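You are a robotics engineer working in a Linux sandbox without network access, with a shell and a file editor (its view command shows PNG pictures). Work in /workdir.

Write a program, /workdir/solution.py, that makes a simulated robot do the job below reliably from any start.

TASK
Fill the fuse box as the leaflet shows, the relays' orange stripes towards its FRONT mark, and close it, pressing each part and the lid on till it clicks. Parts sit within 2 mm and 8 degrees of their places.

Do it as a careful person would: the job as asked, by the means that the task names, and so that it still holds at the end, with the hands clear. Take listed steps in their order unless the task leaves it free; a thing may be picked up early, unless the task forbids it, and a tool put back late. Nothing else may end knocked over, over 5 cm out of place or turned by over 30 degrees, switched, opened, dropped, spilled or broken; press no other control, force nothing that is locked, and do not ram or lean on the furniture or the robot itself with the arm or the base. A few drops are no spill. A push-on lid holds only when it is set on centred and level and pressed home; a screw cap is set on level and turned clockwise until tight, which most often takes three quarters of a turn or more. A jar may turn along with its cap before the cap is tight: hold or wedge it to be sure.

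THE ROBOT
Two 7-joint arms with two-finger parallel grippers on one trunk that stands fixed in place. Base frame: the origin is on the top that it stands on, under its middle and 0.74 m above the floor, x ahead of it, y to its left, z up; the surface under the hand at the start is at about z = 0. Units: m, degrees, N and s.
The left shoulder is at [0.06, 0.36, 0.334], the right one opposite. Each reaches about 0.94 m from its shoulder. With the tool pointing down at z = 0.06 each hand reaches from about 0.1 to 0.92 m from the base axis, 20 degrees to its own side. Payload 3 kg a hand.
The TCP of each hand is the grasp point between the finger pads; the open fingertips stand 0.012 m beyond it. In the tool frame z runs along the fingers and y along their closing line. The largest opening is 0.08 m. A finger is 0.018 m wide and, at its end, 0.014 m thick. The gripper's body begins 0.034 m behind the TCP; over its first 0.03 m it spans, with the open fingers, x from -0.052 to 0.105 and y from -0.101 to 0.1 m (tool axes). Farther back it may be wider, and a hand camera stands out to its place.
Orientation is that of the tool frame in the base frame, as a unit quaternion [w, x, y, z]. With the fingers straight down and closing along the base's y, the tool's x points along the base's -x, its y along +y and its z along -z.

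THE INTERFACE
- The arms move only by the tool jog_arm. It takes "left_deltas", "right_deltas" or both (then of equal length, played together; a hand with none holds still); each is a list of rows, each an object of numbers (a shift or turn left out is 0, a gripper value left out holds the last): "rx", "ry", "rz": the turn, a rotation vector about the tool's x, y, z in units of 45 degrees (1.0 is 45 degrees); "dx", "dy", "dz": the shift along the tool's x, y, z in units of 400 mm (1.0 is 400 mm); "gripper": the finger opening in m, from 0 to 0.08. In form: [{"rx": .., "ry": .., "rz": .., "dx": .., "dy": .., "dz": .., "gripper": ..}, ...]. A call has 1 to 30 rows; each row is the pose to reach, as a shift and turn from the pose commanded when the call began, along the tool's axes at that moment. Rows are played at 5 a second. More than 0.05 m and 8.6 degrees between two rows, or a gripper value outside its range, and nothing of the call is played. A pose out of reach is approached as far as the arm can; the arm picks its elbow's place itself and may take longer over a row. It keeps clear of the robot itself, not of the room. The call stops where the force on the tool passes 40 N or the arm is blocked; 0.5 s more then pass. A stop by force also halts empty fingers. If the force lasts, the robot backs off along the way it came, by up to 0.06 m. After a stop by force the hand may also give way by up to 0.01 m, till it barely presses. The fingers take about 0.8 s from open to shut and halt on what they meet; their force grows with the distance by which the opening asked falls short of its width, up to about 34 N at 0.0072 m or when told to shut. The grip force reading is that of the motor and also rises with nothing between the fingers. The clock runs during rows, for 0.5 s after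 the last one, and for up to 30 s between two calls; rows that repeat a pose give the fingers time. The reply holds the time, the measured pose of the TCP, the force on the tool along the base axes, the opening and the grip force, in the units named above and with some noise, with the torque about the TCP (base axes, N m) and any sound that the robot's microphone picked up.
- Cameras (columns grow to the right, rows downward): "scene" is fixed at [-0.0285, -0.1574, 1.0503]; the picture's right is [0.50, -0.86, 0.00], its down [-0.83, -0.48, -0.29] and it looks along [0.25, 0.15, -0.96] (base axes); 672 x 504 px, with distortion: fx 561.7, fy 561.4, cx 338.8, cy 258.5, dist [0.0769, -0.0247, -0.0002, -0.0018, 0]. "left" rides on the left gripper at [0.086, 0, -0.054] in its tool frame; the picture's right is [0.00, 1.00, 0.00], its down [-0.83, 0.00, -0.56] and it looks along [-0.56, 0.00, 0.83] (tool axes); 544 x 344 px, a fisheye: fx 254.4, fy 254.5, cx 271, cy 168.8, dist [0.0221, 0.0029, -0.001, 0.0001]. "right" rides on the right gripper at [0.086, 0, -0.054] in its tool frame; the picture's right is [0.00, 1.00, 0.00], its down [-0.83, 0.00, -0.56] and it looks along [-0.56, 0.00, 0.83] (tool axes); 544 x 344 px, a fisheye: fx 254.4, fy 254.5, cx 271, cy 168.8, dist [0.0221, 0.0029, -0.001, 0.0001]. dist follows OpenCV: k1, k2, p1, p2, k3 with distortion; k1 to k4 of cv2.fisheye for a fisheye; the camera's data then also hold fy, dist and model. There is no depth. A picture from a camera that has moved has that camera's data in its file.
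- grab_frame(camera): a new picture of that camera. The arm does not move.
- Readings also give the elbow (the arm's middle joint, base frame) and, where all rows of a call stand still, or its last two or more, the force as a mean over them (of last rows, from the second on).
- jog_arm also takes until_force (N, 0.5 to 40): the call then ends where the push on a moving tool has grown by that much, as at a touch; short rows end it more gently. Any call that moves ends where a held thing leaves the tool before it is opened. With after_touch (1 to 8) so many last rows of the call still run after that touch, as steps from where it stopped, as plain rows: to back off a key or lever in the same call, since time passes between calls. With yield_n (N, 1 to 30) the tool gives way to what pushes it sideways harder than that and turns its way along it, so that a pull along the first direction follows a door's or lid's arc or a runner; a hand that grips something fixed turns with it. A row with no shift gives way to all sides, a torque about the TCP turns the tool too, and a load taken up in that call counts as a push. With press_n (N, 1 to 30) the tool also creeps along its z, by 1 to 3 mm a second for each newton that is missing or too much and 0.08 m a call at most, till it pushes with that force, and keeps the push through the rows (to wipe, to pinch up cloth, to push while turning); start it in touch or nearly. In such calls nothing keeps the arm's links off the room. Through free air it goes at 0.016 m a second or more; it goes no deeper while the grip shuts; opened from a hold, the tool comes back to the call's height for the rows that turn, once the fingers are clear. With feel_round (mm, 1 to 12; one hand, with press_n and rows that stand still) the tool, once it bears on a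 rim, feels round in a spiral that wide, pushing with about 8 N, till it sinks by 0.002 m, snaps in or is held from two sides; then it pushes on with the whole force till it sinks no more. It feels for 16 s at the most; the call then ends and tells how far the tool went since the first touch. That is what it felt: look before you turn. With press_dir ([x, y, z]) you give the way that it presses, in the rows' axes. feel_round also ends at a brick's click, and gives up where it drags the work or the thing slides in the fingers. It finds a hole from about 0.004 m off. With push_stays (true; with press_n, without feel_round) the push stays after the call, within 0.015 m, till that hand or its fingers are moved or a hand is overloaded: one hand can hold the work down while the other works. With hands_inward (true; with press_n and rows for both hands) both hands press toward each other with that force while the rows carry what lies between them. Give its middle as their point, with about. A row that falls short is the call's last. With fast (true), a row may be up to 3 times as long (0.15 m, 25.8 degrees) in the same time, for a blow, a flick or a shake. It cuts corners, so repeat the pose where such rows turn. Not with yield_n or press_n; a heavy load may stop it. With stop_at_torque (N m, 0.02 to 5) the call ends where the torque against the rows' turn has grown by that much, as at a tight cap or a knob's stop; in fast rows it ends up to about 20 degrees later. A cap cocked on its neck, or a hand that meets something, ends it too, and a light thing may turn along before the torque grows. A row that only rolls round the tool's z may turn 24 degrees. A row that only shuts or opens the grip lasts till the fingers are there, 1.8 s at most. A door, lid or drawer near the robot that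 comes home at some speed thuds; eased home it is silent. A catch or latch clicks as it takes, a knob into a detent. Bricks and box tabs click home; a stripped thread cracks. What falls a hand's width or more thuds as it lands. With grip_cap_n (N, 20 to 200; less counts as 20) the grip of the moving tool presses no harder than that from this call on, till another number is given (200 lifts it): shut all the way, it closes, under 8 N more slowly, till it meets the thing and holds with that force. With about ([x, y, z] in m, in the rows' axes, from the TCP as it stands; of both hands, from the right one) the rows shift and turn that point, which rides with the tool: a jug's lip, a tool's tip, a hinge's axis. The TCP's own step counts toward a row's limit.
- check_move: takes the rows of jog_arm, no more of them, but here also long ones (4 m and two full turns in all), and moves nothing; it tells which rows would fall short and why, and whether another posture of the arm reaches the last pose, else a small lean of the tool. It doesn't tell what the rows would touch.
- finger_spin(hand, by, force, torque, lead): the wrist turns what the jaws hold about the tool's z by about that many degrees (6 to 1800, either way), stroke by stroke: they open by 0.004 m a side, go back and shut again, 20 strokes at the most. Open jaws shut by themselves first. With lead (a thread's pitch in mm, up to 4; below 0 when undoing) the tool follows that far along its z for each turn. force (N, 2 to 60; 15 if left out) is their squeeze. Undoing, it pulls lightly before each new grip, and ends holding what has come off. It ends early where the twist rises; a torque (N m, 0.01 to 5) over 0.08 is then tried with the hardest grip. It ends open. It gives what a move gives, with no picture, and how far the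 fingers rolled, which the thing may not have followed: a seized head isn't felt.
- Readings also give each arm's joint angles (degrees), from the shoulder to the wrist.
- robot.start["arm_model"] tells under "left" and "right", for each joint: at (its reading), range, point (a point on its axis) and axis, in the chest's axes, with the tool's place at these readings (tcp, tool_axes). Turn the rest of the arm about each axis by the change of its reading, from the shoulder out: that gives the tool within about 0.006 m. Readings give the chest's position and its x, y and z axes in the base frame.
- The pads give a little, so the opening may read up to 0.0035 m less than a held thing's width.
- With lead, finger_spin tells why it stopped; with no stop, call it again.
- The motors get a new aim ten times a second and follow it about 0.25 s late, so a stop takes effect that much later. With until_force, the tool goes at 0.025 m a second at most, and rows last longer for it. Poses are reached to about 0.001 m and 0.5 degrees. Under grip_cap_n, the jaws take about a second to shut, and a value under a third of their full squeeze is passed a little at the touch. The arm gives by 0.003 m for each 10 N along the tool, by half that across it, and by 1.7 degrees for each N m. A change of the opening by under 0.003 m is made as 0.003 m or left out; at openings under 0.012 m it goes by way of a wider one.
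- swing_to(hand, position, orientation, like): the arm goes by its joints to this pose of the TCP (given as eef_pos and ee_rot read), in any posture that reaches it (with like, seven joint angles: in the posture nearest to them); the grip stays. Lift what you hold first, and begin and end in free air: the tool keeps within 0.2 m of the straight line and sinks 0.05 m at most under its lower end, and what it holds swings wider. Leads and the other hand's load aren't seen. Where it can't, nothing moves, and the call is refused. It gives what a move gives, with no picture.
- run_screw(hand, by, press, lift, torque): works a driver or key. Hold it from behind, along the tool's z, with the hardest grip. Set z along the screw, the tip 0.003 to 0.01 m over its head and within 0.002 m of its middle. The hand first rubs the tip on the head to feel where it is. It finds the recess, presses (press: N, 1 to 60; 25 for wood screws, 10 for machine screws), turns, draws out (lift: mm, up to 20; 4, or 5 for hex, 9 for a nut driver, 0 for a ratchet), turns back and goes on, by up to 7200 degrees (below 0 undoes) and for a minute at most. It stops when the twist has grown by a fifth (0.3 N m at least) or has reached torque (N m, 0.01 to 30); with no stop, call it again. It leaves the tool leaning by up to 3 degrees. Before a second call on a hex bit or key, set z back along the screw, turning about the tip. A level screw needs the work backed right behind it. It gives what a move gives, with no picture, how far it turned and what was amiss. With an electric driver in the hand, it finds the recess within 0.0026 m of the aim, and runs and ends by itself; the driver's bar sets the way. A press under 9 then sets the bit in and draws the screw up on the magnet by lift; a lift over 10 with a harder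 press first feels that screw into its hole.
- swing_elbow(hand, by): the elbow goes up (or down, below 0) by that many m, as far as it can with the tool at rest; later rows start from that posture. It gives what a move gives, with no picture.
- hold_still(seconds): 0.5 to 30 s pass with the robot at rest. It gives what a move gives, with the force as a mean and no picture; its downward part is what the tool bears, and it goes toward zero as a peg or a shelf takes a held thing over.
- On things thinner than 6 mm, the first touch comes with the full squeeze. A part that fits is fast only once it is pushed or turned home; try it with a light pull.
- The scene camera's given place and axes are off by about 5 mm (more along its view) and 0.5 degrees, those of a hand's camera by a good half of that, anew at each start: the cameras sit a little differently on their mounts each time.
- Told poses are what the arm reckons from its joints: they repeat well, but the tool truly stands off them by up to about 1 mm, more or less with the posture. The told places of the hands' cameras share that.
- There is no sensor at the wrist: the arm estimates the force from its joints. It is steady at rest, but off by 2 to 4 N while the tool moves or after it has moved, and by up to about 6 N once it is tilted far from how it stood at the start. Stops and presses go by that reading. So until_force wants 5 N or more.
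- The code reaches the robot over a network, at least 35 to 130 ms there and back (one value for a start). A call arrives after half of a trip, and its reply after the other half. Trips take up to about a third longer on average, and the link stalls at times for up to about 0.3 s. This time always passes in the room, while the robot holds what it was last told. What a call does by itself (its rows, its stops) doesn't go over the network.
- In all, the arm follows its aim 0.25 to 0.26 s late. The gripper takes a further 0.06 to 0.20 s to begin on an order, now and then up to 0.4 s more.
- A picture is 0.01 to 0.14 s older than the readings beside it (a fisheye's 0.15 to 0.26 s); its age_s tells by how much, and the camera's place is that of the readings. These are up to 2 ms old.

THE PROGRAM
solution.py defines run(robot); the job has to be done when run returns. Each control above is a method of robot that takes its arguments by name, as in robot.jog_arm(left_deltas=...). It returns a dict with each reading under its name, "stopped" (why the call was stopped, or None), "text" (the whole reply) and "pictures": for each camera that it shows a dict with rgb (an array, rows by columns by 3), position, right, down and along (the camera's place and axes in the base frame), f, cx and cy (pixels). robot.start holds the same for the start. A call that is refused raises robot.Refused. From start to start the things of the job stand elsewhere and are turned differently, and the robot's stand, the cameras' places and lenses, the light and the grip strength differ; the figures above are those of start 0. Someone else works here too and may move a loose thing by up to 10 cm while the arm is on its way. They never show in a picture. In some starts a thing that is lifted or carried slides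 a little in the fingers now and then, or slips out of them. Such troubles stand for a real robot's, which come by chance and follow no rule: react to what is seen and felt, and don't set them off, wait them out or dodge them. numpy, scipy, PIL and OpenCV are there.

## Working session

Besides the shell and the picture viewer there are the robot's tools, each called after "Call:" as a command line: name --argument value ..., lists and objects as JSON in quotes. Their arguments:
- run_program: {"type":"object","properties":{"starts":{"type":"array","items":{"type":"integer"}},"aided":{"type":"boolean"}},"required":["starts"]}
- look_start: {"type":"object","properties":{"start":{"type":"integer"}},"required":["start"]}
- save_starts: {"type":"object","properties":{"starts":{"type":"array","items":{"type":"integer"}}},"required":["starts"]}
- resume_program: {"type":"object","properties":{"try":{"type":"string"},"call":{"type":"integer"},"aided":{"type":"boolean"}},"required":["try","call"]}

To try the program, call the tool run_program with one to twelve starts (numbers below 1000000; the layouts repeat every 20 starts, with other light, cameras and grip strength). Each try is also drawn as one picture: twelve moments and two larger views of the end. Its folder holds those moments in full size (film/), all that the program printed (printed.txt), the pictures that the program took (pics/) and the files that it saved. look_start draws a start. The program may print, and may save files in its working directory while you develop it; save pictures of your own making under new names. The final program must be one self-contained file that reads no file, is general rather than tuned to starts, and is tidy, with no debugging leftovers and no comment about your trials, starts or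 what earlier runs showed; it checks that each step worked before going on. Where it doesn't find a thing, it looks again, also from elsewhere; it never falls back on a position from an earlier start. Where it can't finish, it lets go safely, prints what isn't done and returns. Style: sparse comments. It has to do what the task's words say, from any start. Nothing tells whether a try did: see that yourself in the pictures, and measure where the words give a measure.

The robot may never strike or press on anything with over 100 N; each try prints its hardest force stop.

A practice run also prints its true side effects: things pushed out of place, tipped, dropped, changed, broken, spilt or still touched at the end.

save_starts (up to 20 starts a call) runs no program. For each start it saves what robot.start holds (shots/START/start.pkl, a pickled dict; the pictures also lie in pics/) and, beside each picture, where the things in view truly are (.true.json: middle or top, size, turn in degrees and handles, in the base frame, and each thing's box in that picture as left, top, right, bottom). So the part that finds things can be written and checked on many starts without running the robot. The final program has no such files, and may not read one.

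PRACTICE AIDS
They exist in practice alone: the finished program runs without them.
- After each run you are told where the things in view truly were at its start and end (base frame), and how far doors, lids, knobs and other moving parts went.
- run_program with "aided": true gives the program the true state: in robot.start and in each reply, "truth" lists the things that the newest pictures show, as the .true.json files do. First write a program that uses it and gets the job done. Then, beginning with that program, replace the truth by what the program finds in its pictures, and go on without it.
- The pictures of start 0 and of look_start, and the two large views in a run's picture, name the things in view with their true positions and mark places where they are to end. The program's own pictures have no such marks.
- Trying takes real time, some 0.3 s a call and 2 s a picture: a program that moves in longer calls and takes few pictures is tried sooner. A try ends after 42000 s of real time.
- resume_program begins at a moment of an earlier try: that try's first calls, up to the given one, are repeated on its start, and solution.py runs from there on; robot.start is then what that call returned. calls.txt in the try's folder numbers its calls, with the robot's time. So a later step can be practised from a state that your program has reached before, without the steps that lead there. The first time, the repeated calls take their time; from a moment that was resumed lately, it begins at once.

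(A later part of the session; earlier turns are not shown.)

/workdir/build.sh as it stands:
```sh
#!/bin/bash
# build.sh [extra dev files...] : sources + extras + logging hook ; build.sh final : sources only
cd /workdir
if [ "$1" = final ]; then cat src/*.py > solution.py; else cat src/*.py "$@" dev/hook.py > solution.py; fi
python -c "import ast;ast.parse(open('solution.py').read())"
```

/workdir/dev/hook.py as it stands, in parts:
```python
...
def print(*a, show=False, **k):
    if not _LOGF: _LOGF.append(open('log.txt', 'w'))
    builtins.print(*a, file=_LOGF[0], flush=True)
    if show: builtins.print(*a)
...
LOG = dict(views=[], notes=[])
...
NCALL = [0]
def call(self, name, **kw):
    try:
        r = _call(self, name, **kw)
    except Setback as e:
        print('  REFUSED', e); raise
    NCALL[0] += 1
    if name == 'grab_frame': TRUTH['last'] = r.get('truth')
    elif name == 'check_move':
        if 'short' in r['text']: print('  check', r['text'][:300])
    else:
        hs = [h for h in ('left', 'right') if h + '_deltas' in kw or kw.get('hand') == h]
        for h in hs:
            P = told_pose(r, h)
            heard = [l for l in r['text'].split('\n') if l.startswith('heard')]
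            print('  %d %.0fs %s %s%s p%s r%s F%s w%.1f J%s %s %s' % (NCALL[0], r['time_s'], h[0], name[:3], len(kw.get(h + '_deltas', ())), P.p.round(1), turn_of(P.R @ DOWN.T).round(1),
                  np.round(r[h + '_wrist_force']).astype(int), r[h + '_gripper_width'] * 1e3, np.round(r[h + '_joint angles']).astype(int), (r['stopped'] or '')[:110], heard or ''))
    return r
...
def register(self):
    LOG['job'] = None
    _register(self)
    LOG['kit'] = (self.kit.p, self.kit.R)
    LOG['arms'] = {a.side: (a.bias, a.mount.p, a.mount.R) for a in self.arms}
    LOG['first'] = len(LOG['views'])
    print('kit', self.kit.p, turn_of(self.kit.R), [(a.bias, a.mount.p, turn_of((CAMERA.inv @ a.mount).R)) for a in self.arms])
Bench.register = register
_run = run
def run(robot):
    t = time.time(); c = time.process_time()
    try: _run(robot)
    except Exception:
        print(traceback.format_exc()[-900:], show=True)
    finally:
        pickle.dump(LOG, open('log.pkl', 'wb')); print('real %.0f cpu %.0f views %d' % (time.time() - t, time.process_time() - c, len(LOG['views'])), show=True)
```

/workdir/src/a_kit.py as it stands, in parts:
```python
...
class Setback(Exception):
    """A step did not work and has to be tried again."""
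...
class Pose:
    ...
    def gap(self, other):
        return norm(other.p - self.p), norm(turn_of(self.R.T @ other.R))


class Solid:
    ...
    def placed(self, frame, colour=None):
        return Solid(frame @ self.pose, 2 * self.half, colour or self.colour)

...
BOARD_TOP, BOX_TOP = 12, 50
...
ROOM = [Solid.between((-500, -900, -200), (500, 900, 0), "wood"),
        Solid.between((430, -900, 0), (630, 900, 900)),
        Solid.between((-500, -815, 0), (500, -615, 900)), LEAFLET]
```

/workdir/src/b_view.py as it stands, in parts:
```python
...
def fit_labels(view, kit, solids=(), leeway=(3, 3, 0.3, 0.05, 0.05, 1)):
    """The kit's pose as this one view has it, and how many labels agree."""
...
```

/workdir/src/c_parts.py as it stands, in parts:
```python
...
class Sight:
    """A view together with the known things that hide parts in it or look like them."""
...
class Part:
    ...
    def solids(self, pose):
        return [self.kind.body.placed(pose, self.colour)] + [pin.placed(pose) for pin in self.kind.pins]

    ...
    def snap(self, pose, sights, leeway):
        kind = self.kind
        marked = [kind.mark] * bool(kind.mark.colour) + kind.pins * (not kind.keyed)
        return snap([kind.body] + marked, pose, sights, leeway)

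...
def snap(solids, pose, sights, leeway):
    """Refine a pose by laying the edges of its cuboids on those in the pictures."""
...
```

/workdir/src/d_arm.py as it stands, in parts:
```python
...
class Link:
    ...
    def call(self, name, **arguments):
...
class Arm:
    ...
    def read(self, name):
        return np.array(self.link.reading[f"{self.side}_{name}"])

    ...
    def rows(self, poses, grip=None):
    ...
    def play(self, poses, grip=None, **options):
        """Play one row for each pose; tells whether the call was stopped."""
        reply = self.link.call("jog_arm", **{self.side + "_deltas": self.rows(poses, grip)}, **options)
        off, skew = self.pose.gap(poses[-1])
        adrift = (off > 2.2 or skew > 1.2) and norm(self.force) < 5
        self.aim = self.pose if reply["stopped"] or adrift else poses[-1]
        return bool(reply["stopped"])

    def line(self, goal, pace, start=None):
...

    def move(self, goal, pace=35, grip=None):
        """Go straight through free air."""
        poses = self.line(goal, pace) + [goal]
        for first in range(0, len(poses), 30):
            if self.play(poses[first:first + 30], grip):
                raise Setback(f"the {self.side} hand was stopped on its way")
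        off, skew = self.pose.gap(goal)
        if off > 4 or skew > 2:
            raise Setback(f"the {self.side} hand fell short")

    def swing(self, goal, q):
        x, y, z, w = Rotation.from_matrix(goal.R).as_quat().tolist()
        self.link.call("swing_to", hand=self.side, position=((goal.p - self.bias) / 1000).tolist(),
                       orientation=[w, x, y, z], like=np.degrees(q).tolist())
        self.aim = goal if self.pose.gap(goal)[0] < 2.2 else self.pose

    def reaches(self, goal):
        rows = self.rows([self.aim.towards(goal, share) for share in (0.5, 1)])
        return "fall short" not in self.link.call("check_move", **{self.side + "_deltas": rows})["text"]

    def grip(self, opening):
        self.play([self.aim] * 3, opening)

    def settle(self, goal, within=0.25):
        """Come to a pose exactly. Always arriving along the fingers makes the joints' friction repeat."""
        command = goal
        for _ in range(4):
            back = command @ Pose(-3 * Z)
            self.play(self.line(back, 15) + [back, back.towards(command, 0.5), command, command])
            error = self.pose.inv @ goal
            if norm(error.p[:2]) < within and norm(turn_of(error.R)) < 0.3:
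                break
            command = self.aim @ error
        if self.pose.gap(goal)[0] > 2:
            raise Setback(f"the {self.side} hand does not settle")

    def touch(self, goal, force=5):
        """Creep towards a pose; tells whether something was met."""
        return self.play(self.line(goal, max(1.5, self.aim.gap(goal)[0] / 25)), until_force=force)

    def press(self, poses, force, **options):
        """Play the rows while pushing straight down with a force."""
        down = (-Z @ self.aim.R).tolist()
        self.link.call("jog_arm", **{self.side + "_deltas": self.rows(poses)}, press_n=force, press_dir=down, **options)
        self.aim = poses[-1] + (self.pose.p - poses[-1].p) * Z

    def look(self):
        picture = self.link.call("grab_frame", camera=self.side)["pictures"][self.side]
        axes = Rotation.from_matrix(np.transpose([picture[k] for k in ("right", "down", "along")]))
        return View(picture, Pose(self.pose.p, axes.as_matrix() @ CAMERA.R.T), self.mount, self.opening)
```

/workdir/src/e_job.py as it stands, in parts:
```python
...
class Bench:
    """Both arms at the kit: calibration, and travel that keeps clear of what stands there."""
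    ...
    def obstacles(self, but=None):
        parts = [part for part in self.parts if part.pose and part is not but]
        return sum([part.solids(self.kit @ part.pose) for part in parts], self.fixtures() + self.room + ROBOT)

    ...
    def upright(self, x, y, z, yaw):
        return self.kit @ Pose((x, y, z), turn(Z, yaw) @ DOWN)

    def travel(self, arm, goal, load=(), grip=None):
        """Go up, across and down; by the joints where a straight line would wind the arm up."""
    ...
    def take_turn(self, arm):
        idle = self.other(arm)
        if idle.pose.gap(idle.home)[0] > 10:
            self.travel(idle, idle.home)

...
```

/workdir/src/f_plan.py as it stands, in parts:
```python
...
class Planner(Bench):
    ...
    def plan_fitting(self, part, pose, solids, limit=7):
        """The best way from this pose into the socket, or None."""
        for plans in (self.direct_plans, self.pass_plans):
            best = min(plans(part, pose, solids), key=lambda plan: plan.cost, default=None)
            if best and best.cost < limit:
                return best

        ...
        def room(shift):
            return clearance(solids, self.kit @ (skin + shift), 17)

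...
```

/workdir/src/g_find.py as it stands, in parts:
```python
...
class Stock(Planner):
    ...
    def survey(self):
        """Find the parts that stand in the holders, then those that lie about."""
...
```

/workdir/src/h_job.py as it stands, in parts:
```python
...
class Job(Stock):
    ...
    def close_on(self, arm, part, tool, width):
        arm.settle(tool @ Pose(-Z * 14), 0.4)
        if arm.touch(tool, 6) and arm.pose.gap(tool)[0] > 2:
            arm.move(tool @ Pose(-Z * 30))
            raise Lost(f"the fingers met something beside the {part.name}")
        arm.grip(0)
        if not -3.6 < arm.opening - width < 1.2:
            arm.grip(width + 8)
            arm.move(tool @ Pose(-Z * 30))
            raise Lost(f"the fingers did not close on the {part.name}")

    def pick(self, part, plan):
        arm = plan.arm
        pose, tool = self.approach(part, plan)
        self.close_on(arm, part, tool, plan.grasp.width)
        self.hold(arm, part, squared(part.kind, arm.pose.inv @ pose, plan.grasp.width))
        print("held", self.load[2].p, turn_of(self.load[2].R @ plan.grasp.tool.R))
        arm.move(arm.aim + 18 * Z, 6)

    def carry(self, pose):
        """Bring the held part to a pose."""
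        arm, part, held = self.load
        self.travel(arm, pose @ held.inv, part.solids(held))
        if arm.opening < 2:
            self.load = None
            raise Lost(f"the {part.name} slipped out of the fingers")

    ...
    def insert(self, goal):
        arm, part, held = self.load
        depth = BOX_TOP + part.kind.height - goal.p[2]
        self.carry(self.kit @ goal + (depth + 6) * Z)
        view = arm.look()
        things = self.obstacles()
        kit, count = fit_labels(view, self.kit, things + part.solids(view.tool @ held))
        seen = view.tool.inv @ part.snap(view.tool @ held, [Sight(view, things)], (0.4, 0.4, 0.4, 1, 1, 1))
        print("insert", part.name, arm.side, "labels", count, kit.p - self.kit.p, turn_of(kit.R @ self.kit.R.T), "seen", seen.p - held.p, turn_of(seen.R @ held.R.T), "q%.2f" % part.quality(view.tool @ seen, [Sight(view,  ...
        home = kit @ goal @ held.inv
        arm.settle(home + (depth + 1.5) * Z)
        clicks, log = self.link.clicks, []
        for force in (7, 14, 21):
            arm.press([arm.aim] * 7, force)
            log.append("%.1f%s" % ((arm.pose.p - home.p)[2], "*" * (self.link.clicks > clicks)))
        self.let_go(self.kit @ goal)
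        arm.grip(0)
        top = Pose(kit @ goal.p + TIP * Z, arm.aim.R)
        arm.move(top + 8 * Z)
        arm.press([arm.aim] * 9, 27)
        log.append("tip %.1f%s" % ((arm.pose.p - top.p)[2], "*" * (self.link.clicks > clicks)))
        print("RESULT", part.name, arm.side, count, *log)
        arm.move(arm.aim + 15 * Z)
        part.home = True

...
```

Call:
run_program --starts '[105,104]' --aided true

```text
start 105: the program ran to its end; ended at 182 s after 92 calls; force stops 0; side effects: none; picture: runs/017_start105/film.png
truly, at the start (base frame, m): black cube relay middle [0.297, 0.225, 0.031], turned -90.0 degrees; grey cube relay middle [0.367, 0.225, 0.031], turned -90.0 degrees; black cube relay middle [0.227, 0.225, 0.031], turned -90.0 degrees; blue micro relay middle [0.367, 0.158, 0.031], turned -90.0 degrees; white micro relay middle [0.227, 0.158, 0.031], turned -90.0 degrees; blue micro relay middle [0.297, 0.158, 0.031], turned -90.0 degrees; green cartridge fuse middle [0.432, -0.192, 0.023], turned -90.0 degrees; pink cartridge fuse middle [0.382, -0.17, 0.023], turned -90.0 degrees; yellow cartridge fuse middle [0.432, -0.238, 0.023], turned -90.0 degrees; blue cartridge fuse middle [0.382, -0.26, 0.023], turned -90.0 degrees; red cartridge fuse middle [0.382, -0.215, 0.023], turned -90.0 degrees; red blade fuse middle [0.302, -0.198, 0.023], turned -90.0 degrees; blue blade fuse middle [0.227, -0.234, 0.023], turned -90.0 degrees; orange blade fuse middle [0.302, -0.27, 0.023], turned -90.0 degrees; yellow blade fuse middle [0.227, -0.162, 0.023], turned -90.0 degrees; red blade fuse middle [0.227, -0.27, 0.023], turned -90.0 degrees
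truly, at the end (base frame, m): black cube relay middle [0.297, 0.225, 0.031], turned -90.0 degrees; grey cube relay middle [0.367, 0.225, 0.031], turned -90.0 degrees; black cube relay middle [0.298, 0.076, 0.047], turned -90.0 degrees; blue micro relay middle [0.367, 0.158, 0.031], turned -90.0 degrees; white micro relay middle [0.227, 0.158, 0.031], turned -90.0 degrees; blue micro relay middle [0.297, 0.158, 0.031], turned -90.0 degrees; green cartridge fuse middle [0.432, -0.192, 0.023], turned -90.0 degrees; pink cartridge fuse middle [0.382, -0.17, 0.023], turned -90.0 degrees; yellow cartridge fuse middle [0.432, -0.238, 0.023], turned -90.0 degrees; blue cartridge fuse middle [0.382, -0.26, 0.023], turned -90.0 degrees; red cartridge fuse middle [0.382, -0.215, 0.023], turned -90.0 degrees; red blade fuse middle [0.302, -0.198, 0.023], turned -90.0 degrees; blue blade fuse middle [0.227, -0.234, 0.023], turned -90.0 degrees; orange blade fuse middle [0.302, -0.27, 0.023], turned -90.0 degrees; yellow blade fuse middle [0.227, -0.162, 0.023], turned -90.0 degrees; red blade fuse middle [0.227, -0.27, 0.023], turned -90.0 degrees
Traceback (most recent call last):
  File "solution.py", line 1467, in run
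    try: _run(robot)
         ~~~~^^^^^^^
  File "solution.py", line 1417, in run
    job.advance(part, job.plan_fitting(part, part.pose, solids) or job.plan_aside(part, solids) or job.plan_drag(part))
    ~~~~~~~~~~~^^^^^^^^^^^^^^^^^^^^^^^^^^^^^^^^^^^^^^^^^^^^^^^^^^^^^^^^^^^^^^^^^^^^^^^^^^^^^^^^^^^^^^^^^^^^^^^^^^^^^^^^
  File "solution.py", line 1406, in advance
    self.insert(plan.goal)
    ~~~~~~~~~~~^^^^^^^^^^^
  File "solution.py", line 1387, in insert
    self.let_go(self.kit @ goal)
    ~~~~~~~~~~~^^^^^^^^^^^^^^^^^
  File "solution.py", line 1333, in let_go
    arm.move(arm.aim + 22 * Z, 8)
    ~~~~~~~~^^^^^^^^^^^^^^^^^^^^^
  File "solution.py", line 780, in move
    raise Setback(f"the {self.side} hand fell short")
<run_path>.Setback: the right hand fell short

real 175 cpu 8 views 24

start 104: the program ran to its end; ended at 171 s after 85 calls; force stops 0; side effects: none; picture: runs/017_start104/film.png
truly, at the start (base frame, m): black cube relay middle [0.347, 0.175, 0.031], turned -90.0 degrees; grey cube relay middle [0.417, 0.175, 0.031], turned -90.0 degrees; black cube relay middle [0.277, 0.175, 0.031], turned -90.0 degrees; blue micro relay middle [0.417, 0.108, 0.031], turned -90.0 degrees; white micro relay middle [0.277, 0.108, 0.031], turned -90.0 degrees; blue micro relay middle [0.347, 0.108, 0.031], turned -90.0 degrees; green cartridge fuse middle [0.464, -0.227, 0.018], turned -32.0 degrees; pink cartridge fuse middle [0.432, -0.22, 0.023], turned -90.0 degrees; yellow cartridge fuse middle [0.482, -0.288, 0.023], turned -90.0 degrees; blue cartridge fuse middle [0.432, -0.31, 0.023], turned -90.0 degrees; red cartridge fuse middle [0.432, -0.265, 0.023], turned -90.0 degrees; red blade fuse middle [0.352, -0.248,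 0.023], turned -90.0 degrees; blue blade fuse middle [0.277, -0.284, 0.023], turned -90.0 degrees; orange blade fuse middle [0.352, -0.32, 0.023], turned -90.0 degrees; yellow blade fuse middle [0.277, -0.212, 0.023], turned -90.0 degrees; red blade fuse middle [0.277, -0.32, 0.023], turned -90.0 degrees
truly, at the end (base frame, m): black cube relay middle [0.347, 0.175, 0.031], turned -90.0 degrees; grey cube relay middle [0.417, 0.175, 0.031], turned -90.0 degrees; black cube relay middle [0.347, 0.026, 0.046], turned -90.0 degrees; blue micro relay middle [0.417, 0.108, 0.031], turned -90.0 degrees; white micro relay middle [0.277, 0.108, 0.031], turned -90.0 degrees; blue micro relay middle [0.347, 0.108, 0.031], turned -90.0 degrees; green cartridge fuse middle [0.464, -0.227, 0.018], turned -32.0 degrees; pink cartridge fuse middle [0.432, -0.22, 0.023], turned -90.0 degrees; yellow cartridge fuse middle [0.482, -0.288, 0.023], turned -90.0 degrees; blue cartridge fuse middle [0.432, -0.31, 0.023], turned -90.0 degrees; red cartridge fuse middle [0.432, -0.265, 0.023], turned -90.0 degrees; red blade fuse middle [0.352, -0.248, 0.023], turned -90.0 degrees; green blade fuse middle [0.352, -0.212, 0.023], turned -90.0 degrees; blue blade fuse middle [0.352, -0.284, 0.023], turned -90.0 degrees; clear fuse box lid middle [0.453, -0.031, 0.032], turned -89.0 degrees; fuse box middle [0.305, -0.06, 0.031], turned -90.0 degrees
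Traceback (most recent call last):
  File "solution.py", line 1467, in run
    try: _run(robot)
         ~~~~^^^^^^^
  File "solution.py", line 1417, in run
    job.advance(part, job.plan_fitting(part, part.pose, solids) or job.plan_aside(part, solids) or job.plan_drag(part))
    ~~~~~~~~~~~^^^^^^^^^^^^^^^^^^^^^^^^^^^^^^^^^^^^^^^^^^^^^^^^^^^^^^^^^^^^^^^^^^^^^^^^^^^^^^^^^^^^^^^^^^^^^^^^^^^^^^^^
  File "solution.py", line 1406, in advance
    self.insert(plan.goal)
    ~~~~~~~~~~~^^^^^^^^^^^
  File "solution.py", line 1387, in insert
    self.let_go(self.kit @ goal)
    ~~~~~~~~~~~^^^^^^^^^^^^^^^^^
  File "solution.py", line 1333, in let_go
    arm.move(arm.aim + 22 * Z, 8)
    ~~~~~~~~^^^^^^^^^^^^^^^^^^^^^
  File "solution.py", line 780, in move
    raise Setback(f"the {self.side} hand fell short")
<run_path>.Setback: the right hand fell short

real 172 cpu 13 views 24
```

```bash
cd /workdir && tail -32 runs/017_start105/log.txt | head -22 | cut -c1-220; tail -22 runs/017_start104/log.txt | head -10 | cut -c1-220;  grep -n "find\|PLAN" runs/017_start104/log.txt
```

```text
  83 view 23
insert black cube relay right labels 7 [ 0.69 -0.24  0.51] [-0.01  0.02 -0.16] seen [ 0.    0.11 -0.42] [-0.15 -0.68  0.03] q0.62
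  84 168s r jog5 p[298.3  76.3  91.3] r[   0.2    0.2 -179.9] F[-1  1 -1] w27.1 J[  24   21   34  137  -26   28 -100]  
  85 169s r jog5 p[297.7  76.8  91.4] r[  0.   -0.2 179.7] F[ 0  0 -1] w27.1 J[  24   21   34  137  -26   28 -100]  
  86 171s r jog5 p[298.1  75.8  91.5] r[   0.5   -0.5 -179.9] F[1 1 0] w27.1 J[  24   21   34  137  -26   28 -100]  
  87 172s r jog5 p[297.5  76.1  91.1] r[  -0.     0.2 -179.9] F[1 1 0] w27.1 J[  24   21   34  137  -26   28 -100]  
  88 174s r jog7 p[297.2  76.3  73.6] r[  -0.     0.2 -179.9] F[0 0 1] w27.1 J[ 26  24  32 136 -29  26 -98]  
  89 176s r jog7 p[297.3  76.3  69.6] r[  -0.2   -0.  -179.9] F[-3 -3 13] w27.1 J[ 26  25  31 136 -30  26 -97]  
  90 178s r jog7 p[297.2  76.6  66.4] r[  -0.2   -0.2 -179.9] F[-3 -3 14] w27.1 J[ 27  25  31 136 -30  26 -97]  
  91 180s r jog3 p[297.2  76.4  66.4] r[  0.2   0.2 180. ] F[-1  1  0] w34.1 J[ 27  25  31 136 -30  26 -97]  
  92 182s r jog4 p[297.6  76.   83.3] r[  0.2   0.2 180. ] F[1 0 0] w34.1 J[ 25  23  33 136 -28  27 -99]  
Traceback (most recent call last):
  File "solution.py", line 1467, in run
    try: _run(robot)
         ~~~~^^^^^^^
  File "solution.py", line 1417, in run
    job.advance(part, job.plan_fitting(part, part.pose, solids) or job.plan_aside(part, solids) or job.plan_drag(part))
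    ~~~~~~~~~~~^^^^^^^^^^^^^^^^^^^^^^^^^^^^^^^^^^^^^^^^^^^^^^^^^^^^^^^^^^^^^^^^^^^^^^^^^^^^^^^^^^^^^^^^^^^^^^^^^^^^^^^^
  File "solution.py", line 1406, in advance
    self.insert(plan.goal)
    ~~~~~~~~~~~^^^^^^^^^^^
  File "solution.py", line 1387, in insert
  85 171s r jog4 p[346.3  26.5  81.2] r[-0.5  0.3 -0.2] F[-2 -1  0] w34.0 J[ 55  17  -2 140   1  23  53]  
Traceback (most recent call last):
  File "solution.py", line 1467, in run
    try: _run(robot)
         ~~~~^^^^^^^
  File "solution.py", line 1417, in run
    job.advance(part, job.plan_fitting(part, part.pose, solids) or job.plan_aside(part, solids) or job.plan_drag(part))
    ~~~~~~~~~~~^^^^^^^^^^^^^^^^^^^^^^^^^^^^^^^^^^^^^^^^^^^^^^^^^^^^^^^^^^^^^^^^^^^^^^^^^^^^^^^^^^^^^^^^^^^^^^^^^^^^^^^^
  File "solution.py", line 1406, in advance
    self.insert(plan.goal)
65:find green cartridge fuse 12 [3208] (array([ 151.79, -176.84,   18.  ]), array([-0.54, -0.84,  0.  ]), array([ 0., -0., -1.]))
66:PLAN black cube relay fit right 0.9
```

```bash
cd /workdir && cat > dev/exp1.py <<'E'


def run(robot):
    b = Bench(robot)
    b.kit = Pose((255, -10, 0)); b.room = [s.placed(b.kit) for s in ROOM]
    for arm in b.arms:
        arm.move(arm.aim + (400 - arm.aim.p[2]) * Z); arm.move(arm.home)
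    for arm, pose in ((b.arms[0], b.upright(41, 86, 95, 90)), (b.arms[1], b.upright(-37, -40, 90, 0))):
        b.take_turn(arm); b.travel(arm, pose + 10 * Z)
        print('ARM', arm.side, show=True)
        def go(rows, **k):
            arm.link.call("jog_arm", **{arm.side + "_deltas": arm.rows(rows)}, **k); arm.aim = rows[-1]
            return (arm.pose.p - rows[-1].p).round(1)
        for name, back, n, kw in (('b3', 3, 2, {}), ('b8', 8, 2, {}), ('b8slow', 8, 6, {}), ('b8force', 8, 3, dict(until_force=8))):
            out = []
            for d in ((0, 0), (0, 0), (0.6, 0), (0.6, 0), (0, 0.6), (0, 0.6), (0, 0)):
                g = pose + (*d, 0)
                out.append(str(go([g + back * Z] * 2 + [g + back * (1 - (i + 1) / n) * Z for i in range(n)], **kw)))
            print(name, ' '.join(out), show=True)
        out = [str(go([pose + (0.3 * i, 0, 0)] * 2)) for i in (1, 2, 3, 4, 3, 2, 1, 0)]
        print('xsteps', ' '.join(out), show=True)
        out = [str(go([pose + (0, 0.3 * i, 0)] * 2)) for i in (1, 2, 3, 4, 3, 2, 1, 0)]
        print('ysteps', ' '.join(out), show=True)
        out = [str(go([pose] * 5)) for i in range(3)]
        print('wait', ' '.join(out), show=True)
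        out = []
        for d in ((0, 0), (0, 0), (0.6, 0), (0.6, 0), (0, 0.6), (0, 0.6), (0, 0)):
            g = pose + (*d, 0)
            out.append(str(go([g + np.array([np.cos(a), np.sin(a), 0]) * r for a, r in zip(np.arange(10) * 2.1, np.linspace(2.5, 0, 10))])))
        print('spiral', ' '.join(out), show=True)
E
./build.sh dev/exp1.py
```

```text
(no output)
```

Call:
run_program --starts '[105]' --aided true

```text
start 105: the program ran to its end; ended at 198 s after 115 calls; force stops 0; side effects: none; picture: runs/018_start105/film.png
truly, at the start (base frame, m): black cube relay middle [0.297, 0.225, 0.031], turned -90.0 degrees; grey cube relay middle [0.367, 0.225, 0.031], turned -90.0 degrees; black cube relay middle [0.227, 0.225, 0.031], turned -90.0 degrees; blue micro relay middle [0.367, 0.158, 0.031], turned -90.0 degrees; white micro relay middle [0.227, 0.158, 0.031], turned -90.0 degrees; blue micro relay middle [0.297, 0.158, 0.031], turned -90.0 degrees; green cartridge fuse middle [0.432, -0.192, 0.023], turned -90.0 degrees; pink cartridge fuse middle [0.382, -0.17, 0.023], turned -90.0 degrees; yellow cartridge fuse middle [0.432, -0.238, 0.023], turned -90.0 degrees; blue cartridge fuse middle [0.382, -0.26, 0.023], turned -90.0 degrees; red cartridge fuse middle [0.382, -0.215, 0.023], turned -90.0 degrees; red blade fuse middle [0.302, -0.198, 0.023], turned -90.0 degrees; blue blade fuse middle [0.227, -0.234, 0.023], turned -90.0 degrees; orange blade fuse middle [0.302, -0.27, 0.023], turned -90.0 degrees; yellow blade fuse middle [0.227, -0.162, 0.023], turned -90.0 degrees; red blade fuse middle [0.227, -0.27, 0.023], turned -90.0 degrees
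truly, at the end (base frame, m): black cube relay middle [0.297, 0.225, 0.031], turned -90.0 degrees; grey cube relay middle [0.367, 0.225, 0.031], turned -90.0 degrees; black cube relay middle [0.227, 0.225, 0.031], turned -90.0 degrees; blue micro relay middle [0.367, 0.158, 0.031], turned -90.0 degrees; white micro relay middle [0.227, 0.158, 0.031], turned -90.0 degrees; blue micro relay middle [0.297, 0.158, 0.031], turned -90.0 degrees; green cartridge fuse middle [0.432, -0.192, 0.023], turned -90.0 degrees; pink cartridge fuse middle [0.382, -0.17, 0.023], turned -90.0 degrees; yellow cartridge fuse middle [0.432, -0.238, 0.023], turned -90.0 degrees; blue cartridge fuse middle [0.382, -0.26, 0.023], turned -90.0 degrees; red cartridge fuse middle [0.382, -0.215, 0.023], turned -90.0 degrees; red blade fuse middle [0.302, -0.198, 0.023], turned -90.0 degrees; blue blade fuse middle [0.227, -0.234, 0.023], turned -90.0 degrees; orange blade fuse middle [0.302, -0.27, 0.023], turned -90.0 degrees; yellow blade fuse middle [0.227, -0.162, 0.023], turned -90.0 degrees; red blade fuse middle [0.227, -0.27, 0.023], turned -90.0 degrees
ARM right
b3 [ 0.8 -0.3 -0.7] [ 0.7 -0.2 -0.3] [-0.  -0.2 -0.3] [-0.1 -0.1 -0.3] [-0.2 -0.2 -0.1] [-0.3 -0.3 -0.3] [-0.1 -0.4 -0.1]
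b8 [-0.1 -0.1 -0.8] [-0.1  0.1 -0.5] [ 0.4 -0.2 -0.7] [ 0.1 -0.4 -0.8] [ 0.  -0.8  0. ] [-0.1 -0.8 -0.1] [-0.3 -0.5 -0.5]
b8slow [-0.1 -0.2  0.1] [-0.4 -0.5 -0.1] [-0.1  0.1 -0.5] [-0.3  0.  -0.9] [-0.2 -0.1 -0.1] [-0.3 -0.2 -0.5] [-0.1 -0.3 -0.6]
b8force [-0.2 -0.5 -0.4] [-0.1 -0.5 -0.2] [-0.  -0.2 -0.2] [-0.2 -0.4 -0.4] [-0.1  0.2 -0.6] [-0.1 -0.2 -0.5] [ 0.1 -0.1 -0.3]
xsteps [-0.1 -0.3 -0.2] [-0.5 -0.3 -0.2] [-0.8 -0.3 -0.2] [-0.1  0.2 -0.2] [ 0.2  0.2 -0.2] [-0.  -0.3 -0.3] [ 0.3 -0.3 -0.4] [ 0.6 -0.3 -0.3]
ysteps [ 0.6 -0.6 -0.3] [-0.2  0.2 -0.6] [-0.2 -0.1 -0.6] [-0.2 -0.4 -0.6] [-0.2 -0.1 -0.6] [-0.2  0.2 -0.6] [-0.2  0.5 -0.6] [ 0.6  0.  -0.5]
wait [ 0.5  0.  -0.5] [ 0.5  0.  -0.5] [ 0.5  0.  -0.5]
spiral [ 0.1  0.4 -0.7] [-0.1 -0.7 -0.9] [-0.  -0.1 -0.5] [ 0.1  0.  -0.7] [ 0.1 -0.2 -0.7] [ 0.1 -0.1 -0.7] [-0.3  0.  -0.4]
ARM left
b3 [-0.1 -0.2  0. ] [0.2 0.  0.3] [-0.3  0.2  0.1] [-0.2  0.3  0.1] [0.  0.9 0.1] [-0.1  0.   0.3] [0.  0.8 0. ]
b8 [ 0.  -0.1  0.2] [0.1 0.3 0.4] [-0.3  0.   0.1] [-0.2  0.3  0.1] [-0.2 -0.2  0.4] [0.2 0.2 0.4] [ 0.  -0.1  0.2]
b8slow [0.  0.2 0. ] [-0.2  0.2 -0.1] [-0.2 -0.4  0.3] [-0.2  0.2 -0.2] [ 0.1 -0.3  0.1] [-0.4 -0.1  0.5] [ 0.  -0.1  0.5]
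b8force [0.  0.1 0.2] [-0.2  0.3  0.1] [0.5 0.2 0.2] [ 0.2  0.3 -0.1] [0.3 0.1 0.2] [0.  0.2 0.1] [0.1 0.4 0.3]
xsteps [-0.3  0.4  0.4] [-0.6  0.4  0.4] [0.1 0.1 0.6] [-0.2  0.1  0.6] [0.1 0.1 0.6] [0.4 0.1 0.6] [0.7 0.1 0.6] [0.2 0.3 0.4]
ysteps [0.2 0.  0.4] [ 0.2 -0.3  0.4] [-0.5  0.5  0.3] [-0.6  0.2  0.3] [-0.5  0.5  0.3] [-0.6  0.7  0.4] [0.2 0.  0.3] [0.2 0.3 0.3]
wait [0.2 0.3 0.3] [0.2 0.3 0.3] [0.2 0.3 0.3]
spiral [-0.1  0.2  0.1] [ 0.2  0.7 -0.1] [ 0.3  0.8 -0.2] [ 0.2  0.8 -0.2] [-0.6  0.6 -0.2] [-0.4  0.7  0. ] [ 0.   0.4 -0.4]
real 122 cpu 0 views 0
```

```bash
cd /workdir && python - <<'E'
s=open('src/d_arm.py').read()
a=s.index("    def settle("); b=s.index("    def touch(")
s=s[:a]+s[b:]
a=s.index("    def move("); b=s.index("    def swing(")
s=s[:a]+'''    def move(self, goal, pace=35, grip=None):
        """Go straight through free air."""
        for _ in range(2):
            poses = self.line(goal, pace) + [goal]
            for first in range(0, len(poses), 30):
                if self.play(poses[first:first + 30], grip):
                    raise Setback(f"the {self.side} hand was stopped on its way")
            off, skew = self.pose.gap(goal)
            if off < 2.2 and skew < 1.2:
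                return
        if off > 4 or skew > 2:
            raise Setback(f"the {self.side} hand fell short")

'''+s[b:]
a=s.index("    def reaches("); b=s.index("    def grip(")
s=s[:a]+s[b:]
open('src/d_arm.py','w').write(s)
s=open('src/h_job.py').read()
s=s.replace("arm.settle(tool @ Pose(-Z * 14), 0.4)","arm.move(tool @ Pose(-Z * 16))").replace("arm.settle(home + (depth + 1.5) * Z)","arm.move(home + (depth + 1.5) * Z)")
open('src/h_job.py','w').write(s)

s=open('dev/hook.py').read()
s=s.replace('''_run = run
''','''def _pk(P): return P and (P.p, P.R)
def checkpoint(job, tag):
    LOG.setdefault('states', []).append(dict(tag=tag, call=NCALL[0], kit=_pk(job.kit), room=_pk(job.room[0].pose @ ROOM[0].pose.inv), start=START[0],
        parts=[(_pk(p.pose), p.home) for p in job.parts], arms=[(a.bias.copy(), _pk(a.mount), _pk(a.aim)) for a in job.arms],
        load=job.load and (job.arms.index(job.load[0]), job.parts.index(job.load[1]), _pk(job.load[2]))))
    print('CHECK', len(LOG['states']) - 1, tag, 'call', NCALL[0])
    pickle.dump(LOG, open('log.pkl', 'wb'))
START = [None]
_init = Job.__init__
def init(self, robot):
    S = globals().get('STATE')
    if not S:
        START[0] = {k: v for k, v in robot.start.items() if k not in ('pictures', 'truth')}
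        return _init(self, robot)
    class R: start = S['start']
    START[0] = S['start']; NCALL[0] = S['call']
    _init(self, R); self.link.robot = robot
    self.link.reading = robot.start if 'left_eef_pos' in robot.start else robot.hold_still(seconds=0.5)
    self.kit = Pose(*S['kit']); self.room = [s.placed(Pose(*S['room'])) for s in ROOM]
    for p, (P, h) in zip(self.parts, S['parts']): p.pose, p.home = P and Pose(*P), h
    for a, (b, m, aim) in zip(self.arms, S['arms']): a.bias, a.mount, a.aim = b, Pose(*m), Pose(*aim)
    if S['load']: self.load = (self.arms[S['load'][0]], self.parts[S['load'][1]], Pose(*S['load'][2]))
    LOG['kit'] = S['kit']; LOG['first'] = 0
    self.register = lambda: None
    if S['tag'] != 'survey': self.survey = lambda: None
Job.__init__ = init
def _wrap(name):
    f = getattr(Job, name)
    def g(self, *a, **k):
        checkpoint(self, ' '.join([name] + [x.name for x in a if isinstance(x, Part)]))
        return f(self, *a, **k)
    setattr(Job, name, g)
for _n in ('survey', 'advance', 'hand_over', 'insert'): _wrap(_n)
_run = run
''')
s=s.replace('''    except Setback as e:
        print('  REFUSED', e); raise''','''    except Setback as e:
        NCALL[0] += 1; print('  REFUSED', e); raise''')
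s=s.replace("traceback.format_exc()[-900:]","''.join(l for l in traceback.format_exc().splitlines(True) if '~~' not in l and '^^' not in l)[-420:]")
open('dev/hook.py','w').write(s)
E
cat > dev/resume.py <<'E'
# resume.py RUN INDEX : writes dev/state.py
import pickle, sys, base64
L = pickle.load(open('/workdir/runs/%s/log.pkl' % sys.argv[1], 'rb'))
S = L['states'][int(sys.argv[2])]
open('/workdir/dev/state.py', 'w').write('\n\nimport pickle, base64\nSTATE = pickle.loads(base64.b64decode(%r))\n' % base64.b64encode(pickle.dumps(S)))
print(S['tag'], 'call', S['call'])
E
cat > dev/exp2.py <<'E'


def probe(job, part, offsets):
    plan = job.plan_fitting(part, part.pose, job.obstacles(but=part))
    job.pick(part, plan)
    arm, _, held = job.load; goal = plan.goal
    depth = BOX_TOP + part.kind.height - goal.p[2]
    job.carry(job.kit @ goal + (depth + 6) * Z)
    view = arm.look(); things = job.obstacles()
    kit, count = fit_labels(view, job.kit, things + part.solids(view.tool @ held))
    seen = view.tool.inv @ part.snap(view.tool @ held, [Sight(view, things)], (0.4, 0.4, 0.4, 1, 1, 1))
    print(part.name, arm.side, count, (kit.p - job.kit.p).round(1), 'seen', (seen.p - held.p).round(1), show=True)
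    home = kit @ goal @ held.inv
    for way in offsets:
        out = []
        for d in way:
            arm.move(home + (*d, depth + 2))
            arm.press([arm.aim] * (9 if depth > 15 else 7), 7)
            e = arm.pose.p - home.p
            out.append('%s>%.1f,%.1f:%.1f' % (sum(d), *e))
            arm.move(arm.aim + (depth + 6 - e[2]) * Z, 8)
        print('  ', ' '.join(out), show=True)
    job.insert(goal)

def run(robot):
    job = Job(robot)
    job.register()
    job.survey()
    checkpoint(job, 'exp')
    ds = (-2, -1.4, -0.9, -0.5, 0, 0.5, 0.9, 1.4, 2)
    for i in (1, 4, 7, 13):
        probe(job, job.parts[i], [[(d, 0) for d in ds], [(0, d) for d in ds]])
E
./build.sh dev/exp2.py
```

```text
(no output)
```

Call:
run_program --starts '[105]' --aided true

```text
start 105: the program ran to its end; ended at 681 s after 432 calls; force stops 0; side effects: none; picture: runs/019_start105/film.png
truly, at the start (base frame, m): black cube relay middle [0.297, 0.225, 0.031], turned -90.0 degrees; grey cube relay middle [0.367, 0.225, 0.031], turned -90.0 degrees; black cube relay middle [0.227, 0.225, 0.031], turned -90.0 degrees; blue micro relay middle [0.367, 0.158, 0.031], turned -90.0 degrees; white micro relay middle [0.227, 0.158, 0.031], turned -90.0 degrees; blue micro relay middle [0.297, 0.158, 0.031], turned -90.0 degrees; green cartridge fuse middle [0.432, -0.192, 0.023], turned -90.0 degrees; pink cartridge fuse middle [0.382, -0.17, 0.023], turned -90.0 degrees; yellow cartridge fuse middle [0.432, -0.238, 0.023], turned -90.0 degrees; blue cartridge fuse middle [0.382, -0.26, 0.023], turned -90.0 degrees; red cartridge fuse middle [0.382, -0.215, 0.023], turned -90.0 degrees; red blade fuse middle [0.302, -0.198, 0.023],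 turned -90.0 degrees; blue blade fuse middle [0.227, -0.234, 0.023], turned -90.0 degrees; orange blade fuse middle [0.302, -0.27, 0.023], turned -90.0 degrees; yellow blade fuse middle [0.227, -0.162, 0.023], turned -90.0 degrees; red blade fuse middle [0.227, -0.27, 0.023], turned -90.0 degrees
truly, at the end (base frame, m): black cube relay middle [0.297, 0.225, 0.031], turned -90.0 degrees; grey cube relay middle [0.298, 0.032, 0.045], turned -90.0 degrees; black cube relay middle [0.227, 0.225, 0.031], turned -90.0 degrees; blue micro relay middle [0.367, 0.158, 0.031], turned -90.0 degrees; white micro relay middle [0.298, -0.076, 0.045], turned -89.0 degrees; blue micro relay middle [0.297, 0.158, 0.031], turned -90.0 degrees; green cartridge fuse middle [0.433, -0.192, 0.023], turned -90.0 degrees; pink cartridge fuse middle [0.257, 0.033, 0.052], turned -91.0 degrees; yellow cartridge fuse middle [0.433, -0.238, 0.023], turned -90.0 degrees; blue cartridge fuse middle [0.383, -0.26, 0.023], turned -90.0 degrees; red cartridge fuse middle [0.383, -0.215, 0.023], turned -90.0 degrees; red blade fuse middle [0.303, -0.198, 0.023], turned -90.0 degrees; blue blade fuse middle [0.228, -0.234, 0.023], turned -90.0 degrees; orange blade fuse middle [0.219, 0.031, 0.052], turned -90.0 degrees; yellow blade fuse middle [0.228, -0.162, 0.023], turned -90.0 degrees; red blade fuse middle [0.228, -0.27, 0.023], turned -90.0 degrees
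grey cube relay right 5 [ 0.4 -0.1  0.5] seen [0.1 0.3 0.3]
   -2>-1.1,0.1:6.8 -1.4>-0.8,-0.1:6.7 -0.9>-0.3,-0.2:9.1 -0.5>-0.8,-0.2:6.8 0>-0.3,-0.1:6.5 0.5>-0.3,0.3:9.4 0.9>0.4,0.0:7.5 1.4>0.4,0.3:7.4 2>1.1,0.6:9.7
   -2>-0.1,-0.9:7.5 -1.4>0.2,-1.2:6.6 -0.9>-0.2,-1.1:6.7 -0.5>-0.1,-0.7:6.2 0>-0.1,-0.3:6.5 0.5>0.1,0.3:9.0 0.9>0.0,0.9:9.0 1.4>0.2,0.9:9.0 2>0.8,2.0:10.2
white micro relay right 5 [ 0.3  0.4 -0.2] seen [ 0.1  0.2 -0.4]
   -2>-0.6,0.0:8.5 -1.4>-0.9,0.8:8.9 -0.9>-0.5,-0.2:5.9 -0.5>-1.0,-0.1:6.2 0>0.0,0.3:9.0 0.5>0.2,0.3:9.0 0.9>0.8,0.1:9.2 1.4>0.8,0.3:9.2 2>2.8,0.4:10.4
   -2>0.3,-0.4:8.3 -1.4>-0.1,-1.0:6.4 -0.9>-0.6,-0.9:5.8 -0.5>-0.3,-0.7:7.0 0>-0.3,0.3:9.6 0.5>0.1,0.0:8.7 0.9>0.7,0.5:8.7 1.4>-0.5,1.0:9.5 2>-0.6,2.7:10.3
pink cartridge fuse left 4 [0.5 0.5 0. ] seen [-0.2  0.2 -0.2]
   -2>-1.3,-0.1:6.8 -1.4>-1.3,0.1:6.8 -0.9>-1.1,0.2:6.2 -0.5>-0.2,-0.1:6.9 0>0.2,-0.1:6.8 0.5>0.2,-0.2:6.6 0.9>2.6,-0.1:9.4 1.4>0.9,0.2:6.7 2>1.6,-0.1:6.4
   -2>0.6,-1.5:8.6 -1.4>-0.5,-2.0:9.0 -0.9>-0.0,-1.4:8.2 -0.5>-0.1,-1.4:8.1 0>0.6,0.1:6.4 0.5>0.1,0.7:5.7 0.9>-0.1,0.9:6.6 1.4>-0.2,1.3:6.4 2>-0.2,2.4:6.5
orange blade fuse left 8 [ 0.  -0.5 -0.1] seen [-0.2  0.  -0.4]
   -2>-1.7,-0.1:7.0 -1.4>-1.1,-0.1:4.8 -0.9>-0.5,0.2:5.1 -0.5>-0.3,0.2:5.7 0>-0.4,0.4:5.7 0.5>0.3,0.4:6.2 0.9>0.8,0.7:6.5 1.4>1.0,0.7:5.2 2>2.0,1.0:5.9
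   -2>-0.1,-2.4:8.3 -1.4>0.2,-1.9:6.0 -0.9>-0.3,-1.3:6.2 -0.5>-0.1,-0.3:5.8 0>0.1,-0.2:5.2 0.5>-0.1,0.2:5.4 0.9>-0.4,0.6:4.7 1.4>0.6,1.3:5.3 2>-0.3,1.7:6.5
real 1536 cpu 20 views 37
```

```bash
cd /workdir; grep -n "RESULT\|^measure\|^held\|^insert\|CHECK" runs/019_start105/log.txt | cut -c1-200; grep -B8 -m2 "RESULT" runs/019_start105/log.txt | cut -c1-170; sed -n 1,3p runs/019_start105/calls.txt | cut -c1-200; tail -2 runs/019_start105/calls.txt | cut -c1-200
```

```text
36:CHECK 0 survey call 34
74:CHECK 1 exp call 71
80:measure grey cube relay q0.90 rough [ 0.26 -0.4  -0.12] [-0.63  0.46 -0.72] fine [ 0.03 -0.48 -0.33] [-1.17  1.51  0.54]
84:held [-0.22  0.    4.02] [-0.   -0.11  0.  ]
153:CHECK 2 insert call 144
159:insert grey cube relay right labels 5 [0.94 0.65 0.8 ] [-0.01  0.   -0.09] seen [0.09 0.2  0.17] [ 0.01 -0.62  0.1 ] q0.15
170:RESULT grey cube relay right 5 8.7 8.7 8.6 tip -1.1*
178:measure white micro relay q0.85 rough [ 0.06 -0.77 -0.61] [ 0.09  0.29 -3.86] fine [-0.34 -0.4  -1.44] [0.24 1.76 0.14]
182:held [-0.79  0.    5.14] [0.   0.34 0.  ]
252:CHECK 3 insert call 235
257:insert white micro relay right labels 5 [ 0.66  0.14 -0.17] [-0.03  0.01  0.21] seen [-0.39  0.18 -0.55] [-0.13 -2.25  0.1 ] q0.55
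268:RESULT white micro relay right 5 7.2 2.6 -1.7* tip -0.1*
280:measure pink cartridge fuse q0.62 rough [-0.61 -0.17  0.58] [ 1.15  0.52 -2.21] fine [-0.39  0.35  0.53] [3.36 1.22 0.3 ]
284:held [-0.06 -0.    5.25] [ 0.   -0.08 -0.  ]
353:CHECK 4 insert call 328
359:insert pink cartridge fuse left labels 4 [0.52 0.83 0.12] [-0.    0.04 -0.32] seen [ 0.    0.24 -0.16] [0.08 0.66 0.03] q0.75
370:RESULT pink cartridge fuse left 4 7.2 4.5 -0.1* tip -0.9*
379:measure orange blade fuse q0.70 rough [-1.27  0.55 -1.73] [-2.9  -0.24  0.6 ] fine [-1.04 -0.11 -1.54] [-0.22  0.11  0.34]
383:held [-0.35  0.    6.84] [ 0.   -0.23  0.  ]
448:CHECK 5 insert call 415
454:insert orange blade fuse left labels 8 [-0.    0.34  0.26] [ 0.01  0.04 -0.2 ] seen [-0.28  0.2  -0.48] [-0.5  -0.18  0.24] q-0.03
465:RESULT orange blade fuse left 8 4.8 3.7 3.6 tip 2.2
  152 270s r jog7 p[298.2  33.3  75.7] r[  -0.     0.2 -180. ] F[-2 -4 15] w27.1 J[  46   16   12  145   -9   20 -115]  
  153 272s r jog7 p[298.3  33.3  75.6] r[  -0.     0.2 -179.9] F[-3 -5 20] w27.1 J[  46   16   12  145   -9   20 -115]  
  154 274s r jog3 p[298.2  33.2  75.6] r[  -0.     0.2 -179.9] F[1 0 0] w34.1 J[  45   16   12  145   -9   20 -115]  
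  155 276s r jog4 p[298.1  32.5  90.2] r[  -0.     0.2 -180. ] F[1 0 0] w34.1 J[  44   14   13  145   -8   22 -116]  
  156 276s r jog2 p[298.7  33.2  96.9] r[   0.5   -0.5 -179.9] F[ 1  1 -1] w34.1 J[  45   12   13  145   -8   23 -115]  
  157 278s r jog3 p[298.8  33.3  97.7] r[   0.5   -0.5 -179.9] F[ 1  1 -1] w0.0 J[  44   12   13  145   -8   23 -115]  
  158 279s r jog2 p[298.6  33.4  83.8] r[   0.5   -0.5 -179.9] F[-1 -1  0] w0.0 J[  45   15   12  144  -10   21 -114]  
  159 282s r jog9 p[298.5  34.3  74.8] r[   0.4   -0.5 -179.9] F[-6 -7 29] w0.0 J[  45   16   12  144  -11   20 -114]  ['heard: snap']
RESULT grey cube relay right 5 8.7 8.7 8.6 tip -1.1*
--
  242 405s r jog7 p[298.5 -75.2  69.8] r[  -0.7   -0.4 -179.7] F[-1 -4 13] w14.1 J[  27    8   20  160  -12   13 -122]  
  243 407s r jog7 p[298.3 -75.2  65.5] r[  -0.5   -0.2 -179.7] F[-4 -5 20] w14.1 J[  28    9   19  160  -14   12 -121]  ['heard: snap']
  244 409s r jog3 p[298.1 -75.3  65.5] r[  -0.5   -0.  -179.7] F[ 1  0 -1] w20.9 J[  28    9   19  160  -14   12 -121]  
  245 411s r jog4 p[298.3 -75.1  80.8] r[  -0.5    0.2 -179.7] F[-1  0 -2] w20.9 J[  26    6   22  161   -8   14 -125]  
  246 412s r jog2 p[298.8 -74.7  87.4] r[  -0.5   -0.  -179.7] F[0 1 0] w20.9 J[  25    4   24  161   -6   16 -127]  
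  247 413s r jog3 p[298.8 -74.7  87.4] r[  -0.5   -0.  -179.7] F[0 1 0] w0.0 J[  25    4   24  161   -6   16 -127]  
  248 414s r jog2 p[298.  -75.1  83.1] r[  -0.5   -0.  -179.7] F[0 1 0] w0.0 J[  25    5   23  161   -7   15 -125]  
  249 416s r jog9 p[298.6 -74.9  74.9] r[  -0.4   -0.  -179.5] F[-3 -4 27] w0.0 J[  26    7   21  160  -11   13 -123]  
RESULT white micro relay right 5 7.2 2.6 -1.7* tip -0.1*
1 2.0 s jog_arm
2 4.8 s jog_arm
3 6.8 s jog_arm
431 680.0 s jog_arm
432 681.0 s jog_arm
```

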